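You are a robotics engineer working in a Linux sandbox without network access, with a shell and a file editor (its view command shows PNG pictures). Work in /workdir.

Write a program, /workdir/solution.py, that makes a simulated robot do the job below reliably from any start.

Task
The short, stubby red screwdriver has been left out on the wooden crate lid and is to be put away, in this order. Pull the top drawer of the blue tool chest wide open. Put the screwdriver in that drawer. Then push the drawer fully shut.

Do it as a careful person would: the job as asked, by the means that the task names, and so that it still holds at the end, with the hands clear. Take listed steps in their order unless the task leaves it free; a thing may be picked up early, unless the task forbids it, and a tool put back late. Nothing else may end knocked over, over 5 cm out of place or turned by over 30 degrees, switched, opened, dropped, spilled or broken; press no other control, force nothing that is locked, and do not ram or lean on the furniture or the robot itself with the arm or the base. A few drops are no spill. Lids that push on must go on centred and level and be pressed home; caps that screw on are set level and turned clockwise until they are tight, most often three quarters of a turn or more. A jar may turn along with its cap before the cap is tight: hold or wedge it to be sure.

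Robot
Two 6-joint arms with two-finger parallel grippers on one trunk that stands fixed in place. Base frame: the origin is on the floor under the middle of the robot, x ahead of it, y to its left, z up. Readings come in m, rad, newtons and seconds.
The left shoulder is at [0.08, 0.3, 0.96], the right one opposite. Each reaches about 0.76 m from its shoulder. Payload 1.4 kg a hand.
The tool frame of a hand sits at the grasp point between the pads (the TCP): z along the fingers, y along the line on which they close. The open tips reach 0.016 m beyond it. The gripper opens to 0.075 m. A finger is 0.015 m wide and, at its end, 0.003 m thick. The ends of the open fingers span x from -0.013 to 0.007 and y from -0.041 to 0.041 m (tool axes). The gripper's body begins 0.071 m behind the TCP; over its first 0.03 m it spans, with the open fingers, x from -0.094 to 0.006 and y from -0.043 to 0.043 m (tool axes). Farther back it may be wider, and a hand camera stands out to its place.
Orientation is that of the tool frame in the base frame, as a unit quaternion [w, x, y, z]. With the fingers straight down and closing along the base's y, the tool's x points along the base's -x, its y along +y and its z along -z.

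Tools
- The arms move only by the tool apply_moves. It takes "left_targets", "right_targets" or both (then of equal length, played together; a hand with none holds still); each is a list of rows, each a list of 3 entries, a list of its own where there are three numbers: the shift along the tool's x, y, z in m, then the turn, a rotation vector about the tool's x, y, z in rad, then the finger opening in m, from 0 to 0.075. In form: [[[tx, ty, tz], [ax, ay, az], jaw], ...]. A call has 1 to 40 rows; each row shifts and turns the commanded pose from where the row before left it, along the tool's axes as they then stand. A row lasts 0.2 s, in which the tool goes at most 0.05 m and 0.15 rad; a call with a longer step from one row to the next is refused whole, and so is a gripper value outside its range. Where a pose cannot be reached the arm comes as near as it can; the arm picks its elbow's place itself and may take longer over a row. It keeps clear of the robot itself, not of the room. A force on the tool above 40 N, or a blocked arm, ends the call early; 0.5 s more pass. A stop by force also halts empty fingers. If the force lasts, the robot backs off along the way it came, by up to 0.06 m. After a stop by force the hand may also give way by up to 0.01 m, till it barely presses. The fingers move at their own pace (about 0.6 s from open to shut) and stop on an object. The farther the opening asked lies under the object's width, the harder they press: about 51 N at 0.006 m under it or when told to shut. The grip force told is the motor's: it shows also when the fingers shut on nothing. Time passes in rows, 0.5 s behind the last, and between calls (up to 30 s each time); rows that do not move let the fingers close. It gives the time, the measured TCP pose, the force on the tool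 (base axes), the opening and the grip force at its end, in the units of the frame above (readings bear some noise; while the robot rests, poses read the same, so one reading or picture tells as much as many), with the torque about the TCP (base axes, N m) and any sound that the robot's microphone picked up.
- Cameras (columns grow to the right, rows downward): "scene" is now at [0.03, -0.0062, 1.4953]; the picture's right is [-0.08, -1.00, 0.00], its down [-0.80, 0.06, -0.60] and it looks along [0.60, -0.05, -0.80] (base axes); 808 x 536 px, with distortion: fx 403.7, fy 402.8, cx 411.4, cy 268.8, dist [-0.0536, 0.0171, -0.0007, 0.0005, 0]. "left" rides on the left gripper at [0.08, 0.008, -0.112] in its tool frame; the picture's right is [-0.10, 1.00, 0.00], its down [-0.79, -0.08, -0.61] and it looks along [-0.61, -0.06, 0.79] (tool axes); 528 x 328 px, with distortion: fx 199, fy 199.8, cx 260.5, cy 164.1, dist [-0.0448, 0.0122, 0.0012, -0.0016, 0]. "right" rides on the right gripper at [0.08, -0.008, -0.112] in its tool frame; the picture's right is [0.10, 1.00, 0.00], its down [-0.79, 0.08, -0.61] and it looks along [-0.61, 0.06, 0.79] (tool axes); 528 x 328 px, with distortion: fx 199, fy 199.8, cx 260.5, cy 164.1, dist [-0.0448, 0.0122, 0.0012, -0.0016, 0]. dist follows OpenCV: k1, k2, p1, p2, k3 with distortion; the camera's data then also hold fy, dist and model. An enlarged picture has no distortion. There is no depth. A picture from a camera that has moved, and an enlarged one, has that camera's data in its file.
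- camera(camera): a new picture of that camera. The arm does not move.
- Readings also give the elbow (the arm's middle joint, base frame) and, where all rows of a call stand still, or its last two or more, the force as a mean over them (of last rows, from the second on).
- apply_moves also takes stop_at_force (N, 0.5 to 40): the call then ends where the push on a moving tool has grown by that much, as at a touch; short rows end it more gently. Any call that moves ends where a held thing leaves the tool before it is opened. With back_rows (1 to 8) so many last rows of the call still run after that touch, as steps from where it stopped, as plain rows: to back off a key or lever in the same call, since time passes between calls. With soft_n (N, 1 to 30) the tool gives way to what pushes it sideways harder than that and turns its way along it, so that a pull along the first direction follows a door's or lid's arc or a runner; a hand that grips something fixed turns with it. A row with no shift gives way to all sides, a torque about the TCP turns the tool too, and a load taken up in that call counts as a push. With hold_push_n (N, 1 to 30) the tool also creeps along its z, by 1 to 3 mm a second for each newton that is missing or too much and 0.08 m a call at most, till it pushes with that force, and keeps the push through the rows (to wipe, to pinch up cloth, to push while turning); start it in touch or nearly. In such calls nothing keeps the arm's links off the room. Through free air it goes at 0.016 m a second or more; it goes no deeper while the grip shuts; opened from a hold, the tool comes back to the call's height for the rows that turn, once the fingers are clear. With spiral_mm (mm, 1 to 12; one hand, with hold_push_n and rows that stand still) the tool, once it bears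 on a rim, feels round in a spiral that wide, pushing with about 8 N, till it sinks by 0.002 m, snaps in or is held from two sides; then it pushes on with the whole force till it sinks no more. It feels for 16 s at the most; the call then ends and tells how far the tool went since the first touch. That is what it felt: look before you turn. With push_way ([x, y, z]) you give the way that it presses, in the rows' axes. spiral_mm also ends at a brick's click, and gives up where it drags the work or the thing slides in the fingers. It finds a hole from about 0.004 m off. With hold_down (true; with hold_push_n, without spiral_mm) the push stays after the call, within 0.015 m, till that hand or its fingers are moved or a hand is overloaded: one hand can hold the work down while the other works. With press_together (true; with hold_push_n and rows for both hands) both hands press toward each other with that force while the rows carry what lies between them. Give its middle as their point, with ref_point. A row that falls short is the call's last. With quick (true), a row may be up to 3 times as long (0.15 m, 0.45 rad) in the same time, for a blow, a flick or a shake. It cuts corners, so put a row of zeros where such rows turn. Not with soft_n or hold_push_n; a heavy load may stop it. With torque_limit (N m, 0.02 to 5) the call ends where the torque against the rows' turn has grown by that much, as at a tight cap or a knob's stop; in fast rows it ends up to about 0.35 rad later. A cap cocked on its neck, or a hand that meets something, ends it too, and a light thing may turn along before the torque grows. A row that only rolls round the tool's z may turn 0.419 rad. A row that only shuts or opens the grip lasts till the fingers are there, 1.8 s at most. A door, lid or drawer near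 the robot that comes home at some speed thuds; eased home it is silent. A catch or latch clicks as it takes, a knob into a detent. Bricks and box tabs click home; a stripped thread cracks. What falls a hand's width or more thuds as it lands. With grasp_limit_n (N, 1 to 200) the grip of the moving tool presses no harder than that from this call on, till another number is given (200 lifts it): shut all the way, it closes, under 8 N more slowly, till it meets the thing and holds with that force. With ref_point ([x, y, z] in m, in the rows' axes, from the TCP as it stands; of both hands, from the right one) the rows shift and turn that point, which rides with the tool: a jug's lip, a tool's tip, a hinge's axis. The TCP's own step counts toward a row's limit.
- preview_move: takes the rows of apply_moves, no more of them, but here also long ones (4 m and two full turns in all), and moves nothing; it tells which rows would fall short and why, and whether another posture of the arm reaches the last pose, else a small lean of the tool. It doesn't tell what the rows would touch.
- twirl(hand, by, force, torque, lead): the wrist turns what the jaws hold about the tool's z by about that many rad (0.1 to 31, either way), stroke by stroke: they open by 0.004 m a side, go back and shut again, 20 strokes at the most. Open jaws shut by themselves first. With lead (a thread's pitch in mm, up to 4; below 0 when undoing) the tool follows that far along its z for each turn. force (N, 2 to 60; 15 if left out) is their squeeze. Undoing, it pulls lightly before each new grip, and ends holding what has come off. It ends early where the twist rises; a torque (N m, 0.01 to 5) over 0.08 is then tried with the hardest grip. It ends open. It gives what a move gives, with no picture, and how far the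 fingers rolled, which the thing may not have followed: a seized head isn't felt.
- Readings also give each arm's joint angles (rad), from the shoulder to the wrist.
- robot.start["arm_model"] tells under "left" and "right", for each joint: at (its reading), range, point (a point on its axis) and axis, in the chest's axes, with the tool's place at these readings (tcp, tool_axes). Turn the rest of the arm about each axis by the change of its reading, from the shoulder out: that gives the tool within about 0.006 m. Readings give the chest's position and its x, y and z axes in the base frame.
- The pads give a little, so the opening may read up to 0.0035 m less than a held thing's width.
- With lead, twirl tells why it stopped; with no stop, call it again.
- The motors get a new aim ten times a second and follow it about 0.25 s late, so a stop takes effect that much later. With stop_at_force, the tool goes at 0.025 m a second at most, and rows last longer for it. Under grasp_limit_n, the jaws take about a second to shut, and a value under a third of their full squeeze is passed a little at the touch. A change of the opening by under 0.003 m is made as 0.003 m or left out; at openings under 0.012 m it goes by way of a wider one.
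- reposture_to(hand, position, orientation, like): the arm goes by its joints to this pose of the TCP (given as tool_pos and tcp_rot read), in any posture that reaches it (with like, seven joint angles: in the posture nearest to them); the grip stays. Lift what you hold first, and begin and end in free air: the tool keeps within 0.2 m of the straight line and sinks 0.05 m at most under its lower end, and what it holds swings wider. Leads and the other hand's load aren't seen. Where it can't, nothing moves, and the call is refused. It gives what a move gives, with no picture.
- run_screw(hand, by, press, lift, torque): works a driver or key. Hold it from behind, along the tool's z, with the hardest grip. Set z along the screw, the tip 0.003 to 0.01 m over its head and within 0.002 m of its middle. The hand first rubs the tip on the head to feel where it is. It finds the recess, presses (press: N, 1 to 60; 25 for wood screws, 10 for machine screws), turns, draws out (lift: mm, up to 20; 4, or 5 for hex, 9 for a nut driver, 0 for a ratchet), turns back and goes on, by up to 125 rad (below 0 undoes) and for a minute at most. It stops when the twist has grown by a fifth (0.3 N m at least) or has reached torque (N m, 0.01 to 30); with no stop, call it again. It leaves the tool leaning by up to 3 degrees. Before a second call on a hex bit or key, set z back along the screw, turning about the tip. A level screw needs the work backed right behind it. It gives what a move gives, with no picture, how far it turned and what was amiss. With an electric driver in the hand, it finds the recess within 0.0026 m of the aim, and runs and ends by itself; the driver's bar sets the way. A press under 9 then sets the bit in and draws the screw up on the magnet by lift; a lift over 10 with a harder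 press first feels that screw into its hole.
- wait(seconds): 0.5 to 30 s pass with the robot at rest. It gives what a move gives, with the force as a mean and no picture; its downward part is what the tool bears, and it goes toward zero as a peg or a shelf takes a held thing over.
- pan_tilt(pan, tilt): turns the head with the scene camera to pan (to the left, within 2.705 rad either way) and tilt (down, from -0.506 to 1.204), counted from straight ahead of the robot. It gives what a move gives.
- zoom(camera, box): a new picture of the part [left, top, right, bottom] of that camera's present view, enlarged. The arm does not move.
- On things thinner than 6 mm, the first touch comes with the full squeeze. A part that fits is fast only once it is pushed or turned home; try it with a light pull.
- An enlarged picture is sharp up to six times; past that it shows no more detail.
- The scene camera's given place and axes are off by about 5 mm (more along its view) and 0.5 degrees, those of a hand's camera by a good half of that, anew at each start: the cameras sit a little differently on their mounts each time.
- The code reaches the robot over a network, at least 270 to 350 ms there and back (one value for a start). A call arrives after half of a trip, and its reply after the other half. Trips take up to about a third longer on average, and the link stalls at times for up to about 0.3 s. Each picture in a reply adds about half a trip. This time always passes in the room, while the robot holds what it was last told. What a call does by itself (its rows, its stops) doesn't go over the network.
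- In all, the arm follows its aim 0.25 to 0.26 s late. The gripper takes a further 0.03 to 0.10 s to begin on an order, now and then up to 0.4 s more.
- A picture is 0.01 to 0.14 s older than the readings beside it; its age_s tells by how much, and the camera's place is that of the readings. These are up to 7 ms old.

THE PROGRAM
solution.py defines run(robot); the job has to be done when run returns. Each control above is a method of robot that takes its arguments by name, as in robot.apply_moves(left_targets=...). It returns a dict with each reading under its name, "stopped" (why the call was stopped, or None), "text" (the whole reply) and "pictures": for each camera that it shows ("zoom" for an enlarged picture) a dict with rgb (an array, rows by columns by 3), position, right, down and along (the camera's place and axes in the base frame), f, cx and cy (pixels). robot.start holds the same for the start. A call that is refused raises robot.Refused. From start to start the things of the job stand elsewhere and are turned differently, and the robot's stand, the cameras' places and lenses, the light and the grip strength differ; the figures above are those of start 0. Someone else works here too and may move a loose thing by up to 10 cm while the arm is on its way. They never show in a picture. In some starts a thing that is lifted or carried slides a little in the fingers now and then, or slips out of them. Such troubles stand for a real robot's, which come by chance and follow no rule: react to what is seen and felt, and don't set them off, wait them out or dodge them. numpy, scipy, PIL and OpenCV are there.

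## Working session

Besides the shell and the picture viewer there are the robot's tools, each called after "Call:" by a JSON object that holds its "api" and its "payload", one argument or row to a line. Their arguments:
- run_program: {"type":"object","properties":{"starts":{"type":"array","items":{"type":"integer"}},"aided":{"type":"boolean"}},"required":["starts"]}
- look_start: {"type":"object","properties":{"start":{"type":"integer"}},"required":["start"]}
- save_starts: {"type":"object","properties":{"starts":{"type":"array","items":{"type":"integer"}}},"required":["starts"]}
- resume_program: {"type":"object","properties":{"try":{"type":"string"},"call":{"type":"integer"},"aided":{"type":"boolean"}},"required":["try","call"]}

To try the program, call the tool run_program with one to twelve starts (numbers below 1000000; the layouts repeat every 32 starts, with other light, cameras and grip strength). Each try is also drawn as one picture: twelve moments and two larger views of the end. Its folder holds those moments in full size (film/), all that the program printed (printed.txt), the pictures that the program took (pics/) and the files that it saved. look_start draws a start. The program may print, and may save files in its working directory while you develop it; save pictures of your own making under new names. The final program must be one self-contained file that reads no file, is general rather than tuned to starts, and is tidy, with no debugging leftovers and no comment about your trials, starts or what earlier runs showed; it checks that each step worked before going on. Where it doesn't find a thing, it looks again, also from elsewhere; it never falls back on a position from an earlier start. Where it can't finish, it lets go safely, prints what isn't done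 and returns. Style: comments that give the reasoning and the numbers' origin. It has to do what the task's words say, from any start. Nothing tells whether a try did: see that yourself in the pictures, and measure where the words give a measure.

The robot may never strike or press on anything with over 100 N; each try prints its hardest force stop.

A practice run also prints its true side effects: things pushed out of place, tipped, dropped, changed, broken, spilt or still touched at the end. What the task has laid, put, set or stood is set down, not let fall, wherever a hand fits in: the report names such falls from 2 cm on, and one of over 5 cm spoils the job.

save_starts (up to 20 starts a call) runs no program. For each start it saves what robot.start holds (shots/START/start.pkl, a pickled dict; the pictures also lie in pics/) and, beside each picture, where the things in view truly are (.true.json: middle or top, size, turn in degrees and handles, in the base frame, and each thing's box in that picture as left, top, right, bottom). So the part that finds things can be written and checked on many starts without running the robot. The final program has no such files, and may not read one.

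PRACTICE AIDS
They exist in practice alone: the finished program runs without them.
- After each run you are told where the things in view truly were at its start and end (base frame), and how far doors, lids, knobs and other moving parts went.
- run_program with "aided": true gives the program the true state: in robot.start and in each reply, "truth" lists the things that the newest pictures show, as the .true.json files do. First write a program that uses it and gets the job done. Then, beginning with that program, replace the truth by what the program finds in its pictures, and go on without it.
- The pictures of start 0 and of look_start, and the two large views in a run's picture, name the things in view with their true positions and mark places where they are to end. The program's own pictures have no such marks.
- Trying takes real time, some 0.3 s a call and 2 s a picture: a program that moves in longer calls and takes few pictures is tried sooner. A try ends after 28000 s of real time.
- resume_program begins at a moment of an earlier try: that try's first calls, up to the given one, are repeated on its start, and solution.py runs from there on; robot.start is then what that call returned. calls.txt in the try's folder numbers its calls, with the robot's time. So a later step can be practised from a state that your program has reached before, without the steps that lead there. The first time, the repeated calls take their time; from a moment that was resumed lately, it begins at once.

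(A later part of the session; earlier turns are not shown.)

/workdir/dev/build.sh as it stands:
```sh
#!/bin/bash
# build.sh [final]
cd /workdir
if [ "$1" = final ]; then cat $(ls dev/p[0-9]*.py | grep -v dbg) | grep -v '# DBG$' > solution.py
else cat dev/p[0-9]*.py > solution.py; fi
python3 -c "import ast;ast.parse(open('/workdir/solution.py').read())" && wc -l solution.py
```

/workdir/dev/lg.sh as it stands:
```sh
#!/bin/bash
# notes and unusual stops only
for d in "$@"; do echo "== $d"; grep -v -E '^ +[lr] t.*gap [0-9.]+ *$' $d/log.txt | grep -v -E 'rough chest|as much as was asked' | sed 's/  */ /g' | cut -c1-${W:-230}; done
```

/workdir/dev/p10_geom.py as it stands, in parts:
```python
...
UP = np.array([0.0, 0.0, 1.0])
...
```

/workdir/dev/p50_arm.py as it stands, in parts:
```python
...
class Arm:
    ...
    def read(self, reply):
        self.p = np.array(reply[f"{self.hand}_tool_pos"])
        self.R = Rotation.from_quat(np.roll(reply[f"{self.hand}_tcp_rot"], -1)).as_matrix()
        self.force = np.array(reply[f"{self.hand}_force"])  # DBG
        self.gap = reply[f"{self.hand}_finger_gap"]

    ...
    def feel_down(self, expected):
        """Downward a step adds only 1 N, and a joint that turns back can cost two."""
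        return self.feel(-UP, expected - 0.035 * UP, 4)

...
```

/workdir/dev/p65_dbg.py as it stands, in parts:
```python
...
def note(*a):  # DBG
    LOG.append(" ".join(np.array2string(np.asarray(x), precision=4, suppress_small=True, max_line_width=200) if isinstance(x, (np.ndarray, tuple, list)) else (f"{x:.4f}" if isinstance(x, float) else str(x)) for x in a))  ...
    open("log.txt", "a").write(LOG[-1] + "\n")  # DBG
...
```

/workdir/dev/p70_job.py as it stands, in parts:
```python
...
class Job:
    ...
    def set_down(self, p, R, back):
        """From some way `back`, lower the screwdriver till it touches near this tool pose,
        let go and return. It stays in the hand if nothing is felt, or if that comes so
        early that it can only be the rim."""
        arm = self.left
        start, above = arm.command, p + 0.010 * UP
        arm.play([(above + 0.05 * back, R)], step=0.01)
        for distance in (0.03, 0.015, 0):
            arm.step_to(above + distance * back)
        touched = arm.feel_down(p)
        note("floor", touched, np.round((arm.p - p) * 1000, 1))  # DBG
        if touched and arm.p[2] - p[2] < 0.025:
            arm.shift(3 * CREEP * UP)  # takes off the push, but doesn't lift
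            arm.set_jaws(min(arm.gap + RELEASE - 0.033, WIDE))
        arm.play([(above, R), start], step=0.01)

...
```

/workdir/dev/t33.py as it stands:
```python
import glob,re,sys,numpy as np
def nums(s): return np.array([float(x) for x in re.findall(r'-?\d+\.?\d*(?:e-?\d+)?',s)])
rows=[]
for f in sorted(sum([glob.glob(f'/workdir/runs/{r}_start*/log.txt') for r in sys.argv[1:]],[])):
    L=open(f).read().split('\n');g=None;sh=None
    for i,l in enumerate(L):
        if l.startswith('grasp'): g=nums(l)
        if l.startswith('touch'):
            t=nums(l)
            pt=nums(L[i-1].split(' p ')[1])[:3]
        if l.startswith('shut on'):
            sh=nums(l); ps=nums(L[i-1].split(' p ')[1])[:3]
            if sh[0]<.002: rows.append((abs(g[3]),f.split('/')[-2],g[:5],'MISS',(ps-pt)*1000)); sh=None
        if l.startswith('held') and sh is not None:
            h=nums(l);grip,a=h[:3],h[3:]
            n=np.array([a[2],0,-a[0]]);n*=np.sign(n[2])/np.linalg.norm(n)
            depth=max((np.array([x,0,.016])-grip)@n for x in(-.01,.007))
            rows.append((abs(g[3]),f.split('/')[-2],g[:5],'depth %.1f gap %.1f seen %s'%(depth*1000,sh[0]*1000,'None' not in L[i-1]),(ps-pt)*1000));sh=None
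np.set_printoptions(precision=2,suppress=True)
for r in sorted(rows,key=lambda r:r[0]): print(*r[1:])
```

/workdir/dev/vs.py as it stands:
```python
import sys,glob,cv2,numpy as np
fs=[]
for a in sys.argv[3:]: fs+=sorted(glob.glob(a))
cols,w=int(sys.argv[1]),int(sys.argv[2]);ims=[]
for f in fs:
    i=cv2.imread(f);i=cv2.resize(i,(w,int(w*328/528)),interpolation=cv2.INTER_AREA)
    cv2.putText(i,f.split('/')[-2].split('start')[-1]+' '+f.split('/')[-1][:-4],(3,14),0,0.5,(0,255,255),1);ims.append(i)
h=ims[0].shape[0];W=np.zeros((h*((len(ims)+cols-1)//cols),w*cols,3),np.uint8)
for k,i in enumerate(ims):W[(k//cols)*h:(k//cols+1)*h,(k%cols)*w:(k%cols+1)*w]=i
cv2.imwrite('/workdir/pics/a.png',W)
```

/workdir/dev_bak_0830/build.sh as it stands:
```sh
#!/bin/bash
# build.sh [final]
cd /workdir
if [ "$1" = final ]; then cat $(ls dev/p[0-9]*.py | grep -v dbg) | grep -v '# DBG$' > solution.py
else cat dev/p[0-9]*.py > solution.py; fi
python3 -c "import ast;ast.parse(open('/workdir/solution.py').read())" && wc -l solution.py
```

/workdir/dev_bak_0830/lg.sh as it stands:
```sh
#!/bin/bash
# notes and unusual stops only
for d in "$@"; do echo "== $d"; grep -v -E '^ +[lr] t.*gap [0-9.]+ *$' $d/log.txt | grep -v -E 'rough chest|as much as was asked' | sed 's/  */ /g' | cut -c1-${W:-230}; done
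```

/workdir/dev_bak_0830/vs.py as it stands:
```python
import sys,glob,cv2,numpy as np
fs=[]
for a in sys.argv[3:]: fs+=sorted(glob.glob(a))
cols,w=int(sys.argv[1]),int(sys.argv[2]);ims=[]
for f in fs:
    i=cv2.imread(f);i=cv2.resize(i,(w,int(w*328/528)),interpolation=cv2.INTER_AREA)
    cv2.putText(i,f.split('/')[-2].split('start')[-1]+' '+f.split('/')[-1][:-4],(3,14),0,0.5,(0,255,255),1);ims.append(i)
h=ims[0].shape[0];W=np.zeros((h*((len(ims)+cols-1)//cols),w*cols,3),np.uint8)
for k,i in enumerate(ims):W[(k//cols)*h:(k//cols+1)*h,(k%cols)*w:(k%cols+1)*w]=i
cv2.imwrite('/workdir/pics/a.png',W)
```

View /workdir/pics/a.png

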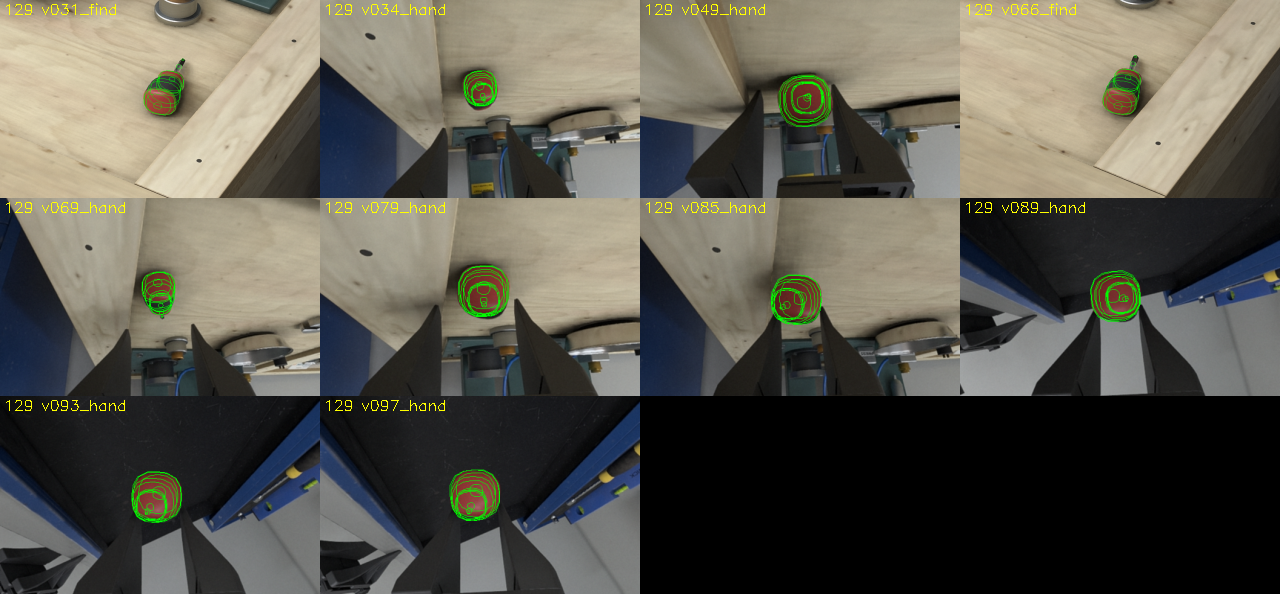

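```bash
cd /workdir; python3 dev/t33.py 018 017; grep -H "^missing\|held thing" runs/018_*/log.txt | cut -c1-120; cat dev/x_batten.py; sed -n '/^stow/,/^red/p' runs/021_start145/log.txt | sed 's/  */ /g' | cut -c1-130; python3 dev/vs.py 4 320 'runs/021_start145/v*.png' 'runs/021_start145/pics/*left.png'
```

```text
017_start13 [ 0.  0. 45.  0.  0.] depth -5.9 gap 33.2 seen True [2.2 2.3 4.8]
017_start13 [ 0.  0. 50.  0.  0.] depth 11.5 gap 34.0 seen True [-6.  -0.1  4. ]
017_start14 [180.     0.    45.     0.     0.06] depth 5.8 gap 4.9 seen False [0.2 2.2 0. ]
017_start27 [180.    15.    50.     0.     0.06] depth 9.3 gap 5.0 seen False [ 2.4 -0.8  0.3]
017_start27 [180.     0.    50.     0.     0.06] depth 10.3 gap 5.0 seen False [0.4 0.9 0.5]
018_start13 [ 0.  0. 35.  0.  0.] depth 0.0 gap 34.4 seen True [ 2.3 -4.1 -1.1]
017_start14 [180.     0.    45.    -5.     0.06] depth 4.0 gap 4.9 seen False [ 0.4  0.8 -1.8]
018_start14 [ 0.  0. 10. -5.  0.] depth -9.0 gap 31.6 seen True [ 0.9 -0.9 -2.6]
018_start0 [ 0.  0. -5. 10.  0.] depth 11.5 gap 33.6 seen True [ 0.6  0.7 -1. ]
018_start17 [180.    15.    45.    10.     0.05] depth 7.7 gap 5.1 seen False [ 0.8 -0.7 -2.4]
018_start27 [  0.   0.   0. -15.   0.] depth 14.4 gap 33.6 seen True [-7.3 -1.3 -2.9]
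018_start6 [  0.   0.   0. -15.   0.] depth 4.6 gap 34.6 seen True [-2.8 -1.7 -2.1]
017_start27 [180.     0.    45.    20.     0.06] MISS [5.6 0.9 1.8]
017_start19 [  0.   0.  30. -25.   0.] depth 1.1 gap 36.5 seen True [ 1.5  4.4 -0.7]
017_start19 [180.     0.    50.    25.     0.05] MISS [ 8.2  5.7 -0.1]
017_start19 [180.     0.    50.    30.     0.06] depth -1.5 gap 4.8 seen False [ 2.1  0.5 -8.5]
runs/018_start0/log.txt:missing [-0.9  1.7 -1.1]
runs/018_start13/log.txt:missing [  2.1   2.3 -18.5]
runs/018_start14/log.txt:missing [  2.8   2.4 -24.7]
runs/018_start17/log.txt:missing [ 3.5 -3.1 -2.9]
runs/018_start27/log.txt:missing [-7.5 -3.9  2.2]
runs/018_start6/log.txt:missing [-2.4 -5.6 -5.8]


def run(robot):
    """Test only: roll the screwdriver against a batten, then pick it up."""
    global plan_stroke
    job = Job(robot)
    arm = job.left
    base = np.array([*arm.kinematics.base[:2], PANEL + AXIS_HEIGHT])
    plain = plan_stroke
    thing = job.find_screwdriver()
    way = np.array([0, -1.0, 0]) if abs(thing.axes[0, 0]) > 0.7 else np.array([-1.0, 0, 0])

    def biased(kinematics, thing):
        s = plain(kinematics, thing)
        s.way = way
        return s

    plan_stroke = biased
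    for _ in range(5):
        before = thing
        job.draw_nearer(thing)
        thing = job.find_screwdriver()
        if (thing.grip - before.grip) @ way < 0.008:
            break
    plan_stroke = plain
    for trial in range(2):
        line, held = "", None
        note("=== recover")
        for k in range(8):
            thing = job.find_screwdriver()
            line += "(%.3f %.3f %.0f)" % (*thing.grip[:2], np.degrees(thing.heading))
            before = len(job.missed)
            held = job.reach_for(thing)
            line += "x" * (len(job.missed) - before)
            if held:
                line += " held %s" % np.r_[np.degrees(job.grasp.choice[:4]), 1000 * job.grasp.choice[4]].round()
                break
        print(line)
        break
stow 0.0277 [0.5658 0.0456 0.8973] [ 0.3618 -0.3984 -0.8428] fall 0.0032 room 0.4331 0.1802
 l t110 p [0.5313 0.088 1.0266] lag [-0.8 -3.6 11.2] F [-5. 2.6 -5.1] gap 0.0052 
hand sees None None None None
held [-0.0424 0.0015 0.0535] [ 0.7467 -0.0243 -0.6647]
 l t115 p [0.5515 0.0617 0.9593] lag [ 2.5 -3.2 -5.2] F [0. 0.4 0.5] gap 0.0052 
 l t116 p [0.5591 0.0528 0.9348] lag [ 2.2 -2.6 -4.6] F [0.7 0.5 0.1] gap 0.0052 
 l t117 p [0.5622 0.0501 0.9216] lag [ 2.3 -3.3 -4.9] F [ 1.4 -0.3 2.3] gap 0.0052 
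 l t119 p [0.5655 0.0453 0.9071] lag [ 2.5 -3. -4.7] F [ 2.3 -0.4 2. ] gap 0.0052 
 l t120 p [0.5658 0.0446 0.9049] lag [ 2.2 -2.3 -5.5] F [0.3 0.8 0.6] gap 0.0052 
 l t121 p [0.5661 0.0444 0.9008] lag [ 1.9 -2.1 -4.4] F [ 1.7 -0.1 1.1] gap 0.0052 
 l t122 p [0.5653 0.0446 0.8979] lag [ 2.7 -2.3 -4.5] F [-0.2 0.8 1. ] gap 0.0052 
 l t123 p [0.5657 0.044 0.8962] lag [ 2.3 -1.7 -5.8] F [ 4.4 -1.3 1.5] gap 0.0052 
 l t124 p [0.5658 0.044 0.893 ] lag [ 2.2 -1.7 -5.6] F [0.1 0.6 0.5] gap 0.0052 
 l t125 p [0.5661 0.0436 0.8916] lag [ 1.9 -1.3 -7.2] F [ 3.1 -0.3 3.3] gap 0.0052 
 l t126 p [0.5673 0.0431 0.8903] lag [ 0.7 -0.8 -8.9] F [ 0.6 -0.1 1.7] gap 0.0052 
 l t127 p [0.5679 0.0427 0.8891] lag [ 0.1 -0.4 -10.7] F [2. 0. 2.7] gap 0.0052 
 l t128 p [0.5685 0.0428 0.8872] lag [ -0.5 -0.5 -11.8] F [-1.7 1.3 4.2] gap 0.0052 
 l t129 p [0.569 0.0431 0.8851] lag [ -1. -0.8 -12.7] F [ 0.8 -0.4 1.8] gap 0.0052 
 l t130 p [0.57 0.0431 0.8835] lag [ -2. -0.8 -14.1] F [ 1.2 -0.2 2.5] gap 0.0049 
 l t132 p [0.5703 0.0429 0.8831] lag [ -2.3 -0.6 -16.7] F [0.1 0.8 4.1] gap 0.0049 
 l t133 p [0.5713 0.0433 0.8807] lag [ -3.3 -1. -17.3] F [1.2 1. 2.4] gap 0.0049 
 l t134 p [0.5719 0.0431 0.8796] lag [ -3.9 -0.8 -19.2] F [0.5 0.1 2.7] gap 0.0049 
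 l t135 p [0.5723 0.0429 0.8791] lag [ -4.3 -0.6 -21.7] F [-1.7 1.4 5. ] gap 0.0049 
 l t136 p [0.5739 0.0425 0.8768] lag [ -5.9 -0.2 -22.4] F [-5.8 3.3 3.2] gap 0.0049 
 l t137 p [0.5749 0.042 0.8754] lag [ -6.9 0.3 -24. ] F [-4.4 3.5 4.5] gap 0.0049 
 l t138 p [0.5761 0.0416 0.8729] lag [ -8.1 0.7 -24.5] F [-1.2 0.7 3.6] gap 0.0049 
 l t139 p [0.577 0.0424 0.8703] lag [ -9. -0.1 -24.9] F [-0.2 0.6 4.4] gap 0.0052 
 l t140 p [0.5783 0.0428 0.8685] lag [-10.3 -0.5 -26.1] F [-0.4 0.6 3.5] gap 0.0052 
 l t141 p [0.5799 0.0435 0.8662] lag [-11.9 -1.2 -26.8] F [-4.3 1.9 3.7] gap 0.0049 
 l t142 p [0.581 0.0435 0.8653] lag [-13. -1.2 -28.9] F [-1.1 2. 4.7] gap 0.0049 
 l t144 p [0.5824 0.0426 0.8646] lag [-14.4 -0.3 -31.2] F [-1. 1.2 4.8] gap 0.0049 
 l t145 p [0.5838 0.0411 0.8645] lag [-15.8 1.2 -34.1] F [0.4 1.2 5.2] gap 0.0049 
 l t146 p [0.5853 0.0398 0.8643] lag [-17.3 2.5 -36.9] F [ 1.9 -0.3 6.4] gap 0.0049 
floor True [ 19.5 -5.8 -33. ]
 l t147 p [0.5859 0.0397 0.8644] lag [-17.9 2.6 -28. ] F [-3.8 1.8 2.6] gap 0.0049 
 l t149 p [0.5888 0.0395 0.8665] lag [-20.8 2.8 -30.1] F [-2.9 1.9 3.3] gap 0.0159 
 l t154 p [0.5317 0.0826 1.0294] lag [-1.2 1.8 8.4] F [-1.5 -0.4 -2.4] gap 0.0161 
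 l t161 p [0.3583 0.4614 0.9547] lag [-0. 1.5 -4.7] F [ 0.3 -1.3 2.7] gap 0.0161 
red near drawer [0.5908 0.0151 0.8685]
```

View /workdir/pics/a.png

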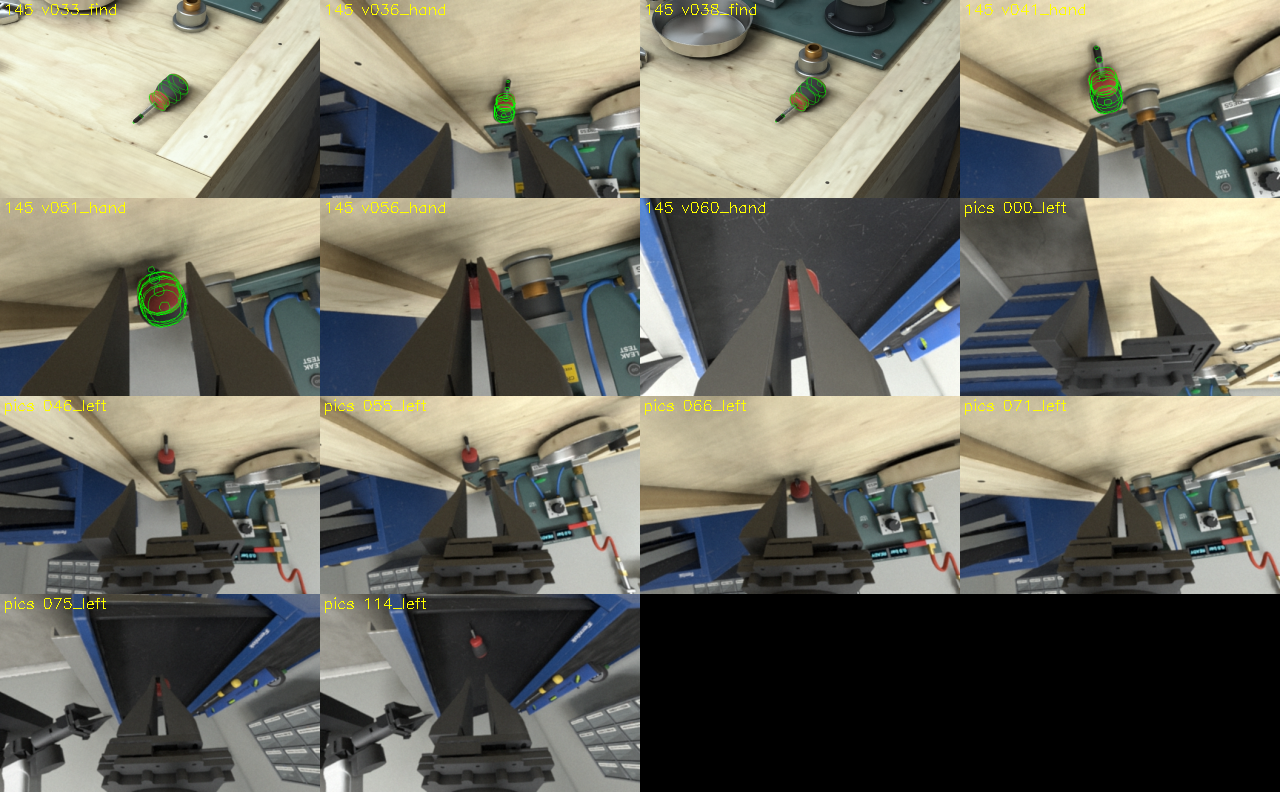

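```bash
cd /workdir; python3 - <<'E'
s=open('dev/p70_job.py').read()
old='''        touched = arm.feel_down(p)
        note("floor"'''
new='''        # Held by the shaft, it may swivel in the fingers till their tips land, 3 cm lower.
        touched = arm.feel_down(p - 0.03 * UP)
        note("floor"'''
assert old in s
open('dev/p70_job.py','w').write(s.replace(old,new))
E
dev/build.sh
```

```text
1186 solution.py
```

Call:
{"api": "run_program", "payload": {
  "starts": [147,148,149,150,151,152,153,154,155,156,137,141]
}}

```text
start 147: the program ran to its end; ended at 151 s after 88 calls; force stops 0; side effects: none; picture: runs/022_start147/film.png
truly, at the start (base frame, m): top tool chest drawer middle [0.961, -0.21, 0.872], slid to 0.0 (shut 0.0, open 0.375); stubby screwdriver middle [0.69, 0.412, 0.816], turned 44.0 degrees
truly, at the end (base frame, m): top tool chest drawer middle [0.961, -0.21, 0.872], slid to 0.0001 (shut 0.0, open 0.375); stubby screwdriver middle [0.966, 0.022, 0.868], turned -73.0 degrees
truly, parts that move: top tool chest drawer slides from 0 (shut) to 375 (open) mm: 0 at the start, 0 to 375 on the way, 0.1 at the end; second tool chest drawer slides from 0 (shut) to 375 (open) mm: 0 at the start, 0 to 0 on the way, 0 at the end; third tool chest drawer slides from 0 (shut) to 375 (open) mm: 0 at the start, 0 to 0 on the way, 0 at the end; fourth tool chest drawer slides from 0 (shut) to 375 (open) mm: 0 at the start, 0 to 0 on the way, 0 at the end; bronze bush slides from 0 (shut) to 12 (open) mm: 0 at the start, 0 to 0 on the way, 0 at the end; press ram slides from 0 (shut) to 60 (open) mm: -0 at the start, -0 to -0 on the way, -0 at the end; press button slides from 0 (shut) to 6 (open) mm: -0 at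 the start, -0 to -0 on the way, -0 at the end
The screwdriver is in the top drawer, and the drawer is shut.

start 148: the program ran to its end; ended at 168 s after 96 calls; force stops 0; side effects: none; picture: runs/022_start148/film.png
truly, at the start (base frame, m): top tool chest drawer middle [0.961, -0.26, 0.872], slid to 0.0 (shut 0.0, open 0.375); stubby screwdriver middle [0.664, 0.502, 0.816], turned -144.0 degrees
truly, at the end (base frame, m): top tool chest drawer middle [0.961, -0.26, 0.872], slid to 0.0002 (shut 0.0, open 0.375); stubby screwdriver middle [1.003, -0.082, 0.869], turned 106.0 degrees; top tool chest drawer inside top [1.051, -0.26, 0.852], turned -90.0 degrees; adjustable spanner middle [0.679, 0.71, 0.808], turned -65.0 degrees
truly, parts that move: top tool chest drawer slides from 0 (shut) to 375 (open) mm: 0 at the start, 0 to 375 on the way, 0.2 at the end; second tool chest drawer slides from 0 (shut) to 375 (open) mm: 0 at the start, 0 to 0 on the way, 0 at the end; third tool chest drawer slides from 0 (shut) to 375 (open) mm: 0 at the start, 0 to 0 on the way, 0 at the end; fourth tool chest drawer slides from 0 (shut) to 375 (open) mm: 0 at the start, 0 to 0 on the way, 0 at the end; bronze bush slides from 0 (shut) to 12 (open) mm: 0 at the start, 0 to 0 on the way, 0 at the end; press button slides from 0 (shut) to 6 (open) mm: -0 at the start, -0 to -0 on the way, -0 at the end; press ram slides from 0 (shut) to 60 (open) mm: -0 at the start, -0 to -0 on the way, -0 at the end; pressure knob turns from 0 (shut) to 270 (open) degrees: 0 at the start, 0 to 0 on the way, 0 at the end
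The screwdriver is in the top drawer, and the drawer is shut.

start 149: the program ran to its end; ended at 167 s after 95 calls; force stops 0; side effects: none; picture: runs/022_start149/film.png
truly, at the start (base frame, m): top tool chest drawer middle [0.961, -0.21, 0.872], slid to 0.0 (shut 0.0, open 0.375); stubby screwdriver middle [0.688, 0.38, 0.816], turned -38.0 degrees
truly, at the end (base frame, m): top tool chest drawer middle [0.961, -0.21, 0.872], slid to -0.0 (shut 0.0, open 0.375); stubby screwdriver middle [0.984, -0.131, 0.869], turned -70.0 degrees
truly, parts that move: top tool chest drawer slides from 0 (shut) to 375 (open) mm: 0 at the start, 0 to 375 on the way, -0 at the end; second tool chest drawer slides from 0 (shut) to 375 (open) mm: 0 at the start, 0 to 0 on the way, 0 at the end; third tool chest drawer slides from 0 (shut) to 375 (open) mm: 0 at the start, 0 to 0 on the way, 0 at the end; fourth tool chest drawer slides from 0 (shut) to 375 (open) mm: 0 at the start, 0 to 0 on the way, 0 at the end; bronze bush slides from 0 (shut) to 12 (open) mm: 0 at the start, 0 to 0 on the way, 0 at the end; press button slides from 0 (shut) to 6 (open) mm: -0 at the start, -0 to -0 on the way, -0 at the end; press ram slides from 0 (shut) to 60 (open) mm: -0 at the start, -0 to -0 on the way, -0 at the end
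The screwdriver is in the top drawer, and the drawer is shut.

start 150: the program ran to its end; ended at 159 s after 91 calls; force stops 0; side effects: none; picture: runs/022_start150/film.png
truly, at the start (base frame, m): top tool chest drawer middle [0.961, -0.26, 0.872], slid to 0.0 (shut 0.0, open 0.375)
truly, at the end (base frame, m): top tool chest drawer middle [0.961, -0.26, 0.872], slid to 0.0002 (shut 0.0, open 0.375); stubby screwdriver middle [0.984, -0.152, 0.869], turned -75.0 degrees
truly, parts that move: top tool chest drawer slides from 0 (shut) to 375 (open) mm: 0 at the start, 0 to 375 on the way, 0.2 at the end; second tool chest drawer slides from 0 (shut) to 375 (open) mm: 0 at the start, 0 to 0 on the way, 0 at the end; third tool chest drawer slides from 0 (shut) to 375 (open) mm: 0 at the start, 0 to 0 on the way, 0 at the end; fourth tool chest drawer slides from 0 (shut) to 375 (open) mm: 0 at the start, 0 to 0 on the way, 0 at the end; bronze bush slides from 0 (shut) to 12 (open) mm: 0 at the start, 0 to 0 on the way, 0 at the end; press button slides from 0 (shut) to 6 (open) mm: -0 at the start, -0 to -0 on the way, -0 at the end; press ram slides from 0 (shut) to 60 (open) mm: -0 at the start, -0 to -0 on the way, -0 at the end; pressure knob turns from 0 (shut) to 270 (open) degrees: 0 at the start, 0 to 0 on the way, 0 at the end
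The screwdriver is in the top drawer, and the drawer is shut.

start 151: the program ran to its end; ended at 154 s after 89 calls; force stops 0; side effects: none; picture: runs/022_start151/film.png
truly, at the start (base frame, m): top tool chest drawer middle [0.861, -0.26, 0.872], slid to 0.0 (shut 0.0, open 0.375); stubby screwdriver middle [0.657, 0.382, 0.816], turned -168.0 degrees; bronze bush middle [0.75, 0.4, 0.832], slid to 0.0 (shut 0.0, open 0.012); rod gland middle [0.75, 0.4, 0.815], turned -90.0 degrees; nut driver middle [0.785, -0.262, 0.975], turned -91.0 degrees; steel parts dish middle [0.733, 0.58, 0.821], turned -90.0 degrees
truly, at the end (base frame, m): top tool chest drawer middle [0.86, -0.26, 0.872], slid to 0.0007 (shut 0.0, open 0.375); stubby screwdriver middle [0.875, -0.023, 0.869], turned 85.0 degrees; adjustable spanner middle [0.593, 0.71, 0.808], turned -65.0 degrees; nut driver middle [0.785, -0.262, 0.975], turned -91.0 degrees; bronze bush middle [0.75, 0.4, 0.832], slid to 0.0 (shut 0.0, open 0.012); steel parts dish middle [0.733, 0.58, 0.821], turned -90.0 degrees; rod gland middle [0.75, 0.4, 0.815], turned -90.0 degrees
truly, parts that move: top tool chest drawer slides from 0 (shut) to 375 (open) mm: 0 at the start, 0 to 361.5 on the way, 0.7 at the end; bronze bush slides from 0 (shut) to 12 (open) mm: 0 at the start, 0 to 0 on the way, 0 at the end; second tool chest drawer slides from 0 (shut) to 375 (open) mm: 0 at the start, 0 to 0 on the way, 0 at the end; third tool chest drawer slides from 0 (shut) to 375 (open) mm: 0 at the start, 0 to 0 on the way, 0 at the end; fourth tool chest drawer slides from 0 (shut) to 375 (open) mm: 0 at the start, 0 to 0 on the way, 0 at the end; press button slides from 0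 (shut) to 6 (open) mm: -0 at the start, -0 to -0 on the way, -0 at the end; press ram slides from 0 (shut) to 60 (open) mm: -0 at the start, -0 to -0 on the way, -0 at the end; pressure knob turns from 0 (shut) to 270 (open) degrees: 0 at the start, 0 to 0 on the way, 0 at the end
The screwdriver is in the top drawer, and the drawer is shut.

start 152: the program ran to its end; ended at 151 s after 85 calls; force stops 0; side effects: none; picture: runs/022_start152/film.png
truly, at the start (base frame, m): top tool chest drawer middle [0.911, -0.21, 0.872], slid to 0.0 (shut 0.0, open 0.375); stubby screwdriver middle [0.564, 0.506, 0.816], turned 105.0 degrees; bronze bush middle [0.8, 0.45, 0.832], slid to 0.0 (shut 0.0, open 0.012); rod gland middle [0.8, 0.45, 0.815], turned -90.0 degrees
truly, at the end (base frame, m): top tool chest drawer middle [0.911, -0.21, 0.872], slid to 0.0001 (shut 0.0, open 0.375); stubby screwdriver middle [0.911, 0.007, 0.869], turned -88.0 degrees; nut driver middle [0.835, -0.212, 0.975], turned -91.0 degrees; adjustable spanner middle [0.656, 0.76, 0.808], turned -65.0 degrees
truly, parts that move: top tool chest drawer slides from 0 (shut) to 375 (open) mm: 0 at the start, 0 to 375 on the way, 0.1 at the end; bronze bush slides from 0 (shut) to 12 (open) mm: 0 at the start, 0 to 0 on the way, 0 at the end; second tool chest drawer slides from 0 (shut) to 375 (open) mm: 0 at the start, 0 to 0 on the way, 0 at the end; third tool chest drawer slides from 0 (shut) to 375 (open) mm: 0 at the start, 0 to 0 on the way, 0 at the end; fourth tool chest drawer slides from 0 (shut) to 375 (open) mm: 0 at the start, 0 to 0 on the way, 0 at the end; press button slides from 0 (shut) to 6 (open) mm: -0 at the start, -0 to -0 on the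 way, -0 at the end; press ram slides from 0 (shut) to 60 (open) mm: -0 at the start, -0 to -0 on the way, -0 at the end
The screwdriver is in the top drawer, and the drawer is shut.

start 153: the program ran to its end; ended at 157 s after 88 calls; force stops 0; side effects: none; picture: runs/022_start153/film.png
truly, at the start (base frame, m): top tool chest drawer middle [0.911, -0.26, 0.872], slid to 0.0 (shut 0.0, open 0.375); stubby screwdriver middle [0.604, 0.502, 0.816], turned -43.0 degrees; bronze bush middle [0.8, 0.4, 0.832], slid to 0.0 (shut 0.0, open 0.012); rod gland middle [0.8, 0.4, 0.815], turned -90.0 degrees; nut driver middle [0.835, -0.262, 0.975], turned -91.0 degrees
truly, at the end (base frame, m): top tool chest drawer middle [0.911, -0.26, 0.872], slid to 0.0001 (shut 0.0, open 0.375); stubby screwdriver middle [0.903, -0.037, 0.868], turned -78.0 degrees; adjustable spanner middle [0.612, 0.71, 0.808], turned -65.0 degrees; nut driver middle [0.835, -0.262, 0.975], turned -91.0 degrees; steel parts dish middle [0.752, 0.58, 0.821], turned -90.0 degrees
truly, parts that move: top tool chest drawer slides from 0 (shut) to 375 (open) mm: 0 at the start, 0 to 375 on the way, 0.1 at the end; bronze bush slides from 0 (shut) to 12 (open) mm: 0 at the start, 0 to 0 on the way, 0 at the end; second tool chest drawer slides from 0 (shut) to 375 (open) mm: 0 at the start, 0 to 0 on the way, 0 at the end; third tool chest drawer slides from 0 (shut) to 375 (open) mm: 0 at the start, 0 to 0 on the way, 0 at the end; fourth tool chest drawer slides from 0 (shut) to 375 (open) mm: 0 at the start, 0 to 0 on the way, 0 at the end; press button slides from 0 (shut) to 6 (open) mm: -0 at the start, -0 to -0 on the way, -0 at the end; press ram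 slides from 0 (shut) to 60 (open) mm: -0 at the start, -0 to -0 on the way, -0 at the end
The screwdriver is in the top drawer, and the drawer is shut.

start 154: the program ran to its end; ended at 154 s after 90 calls; force stops 0; side effects: none; picture: runs/022_start154/film.png
truly, at the start (base frame, m): top tool chest drawer middle [0.911, -0.26, 0.872], slid to 0.0 (shut 0.0, open 0.375); bronze bush middle [0.8, 0.4, 0.832], slid to 0.0 (shut 0.0, open 0.012); rod gland middle [0.8, 0.4, 0.815], turned -90.0 degrees; nut driver middle [0.835, -0.262, 0.975], turned -91.0 degrees
truly, at the end (base frame, m): top tool chest drawer middle [0.911, -0.26, 0.872], slid to 0.0001 (shut 0.0, open 0.375); stubby screwdriver middle [0.916, -0.098, 0.868], turned 96.0 degrees; top tool chest drawer inside top [1.001, -0.26, 0.852], turned -90.0 degrees; adjustable spanner middle [0.643, 0.71, 0.808], turned -65.0 degrees; nut driver middle [0.835, -0.262, 0.975], turned -91.0 degrees
truly, parts that move: top tool chest drawer slides from 0 (shut) to 375 (open) mm: 0 at the start, 0 to 375 on the way, 0.1 at the end; bronze bush slides from 0 (shut) to 12 (open) mm: 0 at the start, 0 to 0 on the way, 0 at the end; second tool chest drawer slides from 0 (shut) to 375 (open) mm: 0 at the start, 0 to 0 on the way, 0 at the end; third tool chest drawer slides from 0 (shut) to 375 (open) mm: 0 at the start, 0 to 0 on the way, 0 at the end; fourth tool chest drawer slides from 0 (shut) to 375 (open) mm: 0 at the start, 0 to 0 on the way, 0 at the end; press button slides from 0 (shut) to 6 (open) mm: -0 at the start, -0 to -0 on the way, -0 at the end; press ram slides from 0 (shut) to 60 (open) mm: -0 at the start, -0 to -0 on the way, -0 at the end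; pressure knob turns from 0 (shut) to 270 (open) degrees: 0 at the start, 0 to 0 on the way, 0 at the end
The screwdriver is in the top drawer, and the drawer is shut.

start 155: the program ran to its end; ended at 223 s after 124 calls; force stops 0; side effects: none; picture: runs/022_start155/film.png
truly, at the start (base frame, m): top tool chest drawer middle [0.961, -0.26, 0.872], slid to 0.0 (shut 0.0, open 0.375); stubby screwdriver middle [0.703, 0.421, 0.816], turned 83.0 degrees
truly, at the end (base frame, m): top tool chest drawer middle [0.961, -0.26, 0.872], slid to 0.0001 (shut 0.0, open 0.375); stubby screwdriver middle [0.967, -0.035, 0.869], turned -80.0 degrees; adjustable spanner middle [0.674, 0.71, 0.808], turned -65.0 degrees
truly, parts that move: top tool chest drawer slides from 0 (shut) to 375 (open) mm: 0 at the start, 0 to 375 on the way, 0.1 at the end; second tool chest drawer slides from 0 (shut) to 375 (open) mm: 0 at the start, 0 to 0 on the way, 0 at the end; third tool chest drawer slides from 0 (shut) to 375 (open) mm: 0 at the start, 0 to 0 on the way, 0 at the end; fourth tool chest drawer slides from 0 (shut) to 375 (open) mm: 0 at the start, 0 to 0 on the way, 0 at the end; bronze bush slides from 0 (shut) to 12 (open) mm: 0 at the start, 0 to 0 on the way, 0 at the end; press button slides from 0 (shut) to 6 (open) mm: -0 at the start, -0 to -0 on the way, -0 at the end; press ram slides from 0 (shut) to 60 (open) mm: -0 at the start, -0 to -0 on the way, -0 at the end; pressure knob turns from 0 (shut) to 270 (open) degrees: 0 at the start, 0 to 0 on the way, 0 at the end
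The screwdriver is in the top drawer, and the drawer is shut.

start 156: the program ran to its end; ended at 154 s after 89 calls; force stops 0; side effects: none; picture: runs/022_start156/film.png
truly, at the start (base frame, m): top tool chest drawer middle [0.961, -0.26, 0.872], slid to 0.0 (shut 0.0, open 0.375)
truly, at the end (base frame, m): top tool chest drawer middle [0.961, -0.26, 0.872], slid to 0.0001 (shut 0.0, open 0.375); stubby screwdriver middle [0.997, -0.038, 0.869], turned -75.0 degrees; adjustable spanner middle [0.64, 0.739, 0.808], turned -65.0 degrees
truly, parts that move: top tool chest drawer slides from 0 (shut) to 375 (open) mm: 0 at the start, 0 to 375 on the way, 0.1 at the end; second tool chest drawer slides from 0 (shut) to 375 (open) mm: 0 at the start, 0 to 0 on the way, 0 at the end; third tool chest drawer slides from 0 (shut) to 375 (open) mm: 0 at the start, 0 to 0 on the way, 0 at the end; fourth tool chest drawer slides from 0 (shut) to 375 (open) mm: 0 at the start, 0 to 0 on the way, 0 at the end; bronze bush slides from 0 (shut) to 12 (open) mm: 0 at the start, 0 to 0 on the way, 0 at the end; press button slides from 0 (shut) to 6 (open) mm: -0 at the start, -0 to -0 on the way, -0 at the end; press ram slides from 0 (shut) to 60 (open) mm: -0 at the start, -0 to -0 on the way, -0 at the end
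The screwdriver is in the top drawer, and the drawer is shut.

start 137: the program ran to its end; ended at 394 s after 148 calls; force stops 0; side effects: none; picture: runs/022_start137/film.png
truly, at the start (base frame, m): top tool chest drawer middle [0.961, -0.21, 0.872], slid to 0.0 (shut 0.0, open 0.375)
truly, at the end (base frame, m): top tool chest drawer middle [0.586, -0.21, 0.872], slid to 0.375 (shut 0.0, open 0.375); stubby screwdriver middle [0.662, 0.521, 0.816], turned 137.0 degrees; top tool chest drawer inside top [0.676, -0.21, 0.852], turned -90.0 degrees
truly, parts that move: top tool chest drawer slides from 0 (shut) to 375 (open) mm: 0 at the start, 0 to 375 on the way, 375 at the end; second tool chest drawer slides from 0 (shut) to 375 (open) mm: 0 at the start, 0 to 0 on the way, 0 at the end; third tool chest drawer slides from 0 (shut) to 375 (open) mm: 0 at the start, 0 to 0 on the way, 0 at the end; fourth tool chest drawer slides from 0 (shut) to 375 (open) mm: 0 at the start, 0 to 0 on the way, 0 at the end; bronze bush slides from 0 (shut) to 12 (open) mm: 0 at the start, 0 to 0 on the way, 0 at the end; press button slides from 0 (shut) to 6 (open) mm: -0 at the start, -0 to -0 on the way, -0 at the end; press ram slides from 0 (shut) to 60 (open) mm: -0 at the start, -0 to -0 on the way, -0 at the end
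Not done: put the screwdriver in, shut the drawer (the screwdriver could not be picked up and carried over).

start 141: the program ran to its end; ended at 363 s after 201 calls; force stops 0; side effects: none; picture: runs/022_start141/film.png
truly, at the start (base frame, m): top tool chest drawer middle [0.961, -0.26, 0.872], slid to 0.0 (shut 0.0, open 0.375); stubby screwdriver middle [0.7, 0.32, 0.816], turned 8.0 degrees
truly, at the end (base frame, m): top tool chest drawer middle [0.961, -0.26, 0.872], slid to 0.0001 (shut 0.0, open 0.375); stubby screwdriver middle [0.94, -0.027, 0.864], turned 101.0 degrees; adjustable spanner middle [0.64, 0.75, 0.808], turned -65.0 degrees
truly, parts that move: top tool chest drawer slides from 0 (shut) to 375 (open) mm: 0 at the start, 0 to 375 on the way, 0.1 at the end; second tool chest drawer slides from 0 (shut) to 375 (open) mm: 0 at the start, 0 to 0 on the way, 0 at the end; third tool chest drawer slides from 0 (shut) to 375 (open) mm: 0 at the start, 0 to 0 on the way, 0 at the end; fourth tool chest drawer slides from 0 (shut) to 375 (open) mm: 0 at the start, 0 to 0 on the way, 0 at the end; bronze bush slides from 0 (shut) to 12 (open) mm: 0 at the start, 0 to 0 on the way, 0 at the end; press ram slides from 0 (shut) to 60 (open) mm: -0 at the start, -0 to -0 on the way, -0 at the end; press button slides from 0 (shut) to 6 (open) mm: -0 at the start, -0 to -0 on the way, -0 at the end; pressure knob turns from 0 (shut) to 270 (open) degrees: 0 at the start, 0 to 0 on the way, 0 at the end
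The screwdriver is in the top drawer, and the drawer is shut.
```

```bash
cd /workdir; W=150 dev/lg.sh runs/022_start137 | head -30; python3 dev/vs.py 4 320 'runs/022_start137/v0[0-5]*.png'; ls runs/022_start137/pics | head -40 | tr '\n' ' '
```

```text
== runs/022_start137
chest [ 0.7938 -0.2138 0.9262] 0.0091
pinch [ 0.7938 -0.2138 0.916 ] [ 0.9617 0.1787 -0.2079]
pinched [ 0.8051 -0.2119 0.9168] 0.0278
drawer 0.3768 0.0274
found scene [0.6963 0.5108 0.8165] 137.0573 r 0.6703
grasp [ 0. 0. -10. -30.] 0 [0.6932 0.5063 0.8322]
hand sees None None None None
found scene [0.6967 0.5106 0.8165] 136.9765 r 0.6706
grasp [ 0. 0. -10. -30.] 0 [0.6936 0.5062 0.8322]
hand sees None None None None
found scene [0.6966 0.5106 0.8165] 136.8634 r 0.6705
grasp [ 0. 0. -10. -30.] 0 [0.6935 0.5061 0.8322]
hand sees None None None None
found scene [0.6967 0.5106 0.8165] 136.9466 r 0.6705
grasp [ 0. 0. -10. -30.] 0 [0.6935 0.5061 0.8322]
hand sees None None None None
found scene [0.6967 0.5106 0.8165] 136.9264 r 0.6706
grasp [ 0. 0. -10. -30.] 0 [0.6935 0.5061 0.8322]
hand sees None None None None
found scene [0.6967 0.5107 0.8165] 137.0148 r 0.6706
grasp [ 0. 0. -10. -30.] 0 [0.6935 0.5062 0.8322]
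hand sees None None None None
found scene [0.6966 0.5108 0.8165] 137.1499 r 0.6705
grasp [ 0. 0. -10. -30.] 0 [0.6934 0.5063 0.8322]
hand sees None None None None
found scene [0.6967 0.5108 0.8165] 136.9638 r 0.6706
grasp [ 0. 0. -10. -30.] 0 [0.6936 0.5063 0.8322]
hand sees None None None None
found scene [0.6965 0.5106 0.8165] 136.8012 r 0.6704
000_left.json 000_left.png 000_right.json 000_right.png 000_scene.json 000_scene.png 005_scene.json 005_scene.png 006_zoom.json 006_zoom.png 044_scene.json 044_scene.png 045_zoom.json 045_zoom.png 048_left.json 048_left.png 049_zoom.json 049_zoom.png 053_scene.json 053_scene.png 054_zoom.json 054_zoom.png 057_left.json 057_left.png 058_zoom.json 058_zoom.png 062_scene.json 062_scene.png 063_zoom.json 063_zoom.png 066_left.json 066_left.png 067_zoom.json 067_zoom.png 071_scene.json 071_scene.png 072_zoom.json 072_zoom.png 075_left.json 075_left.png 
```

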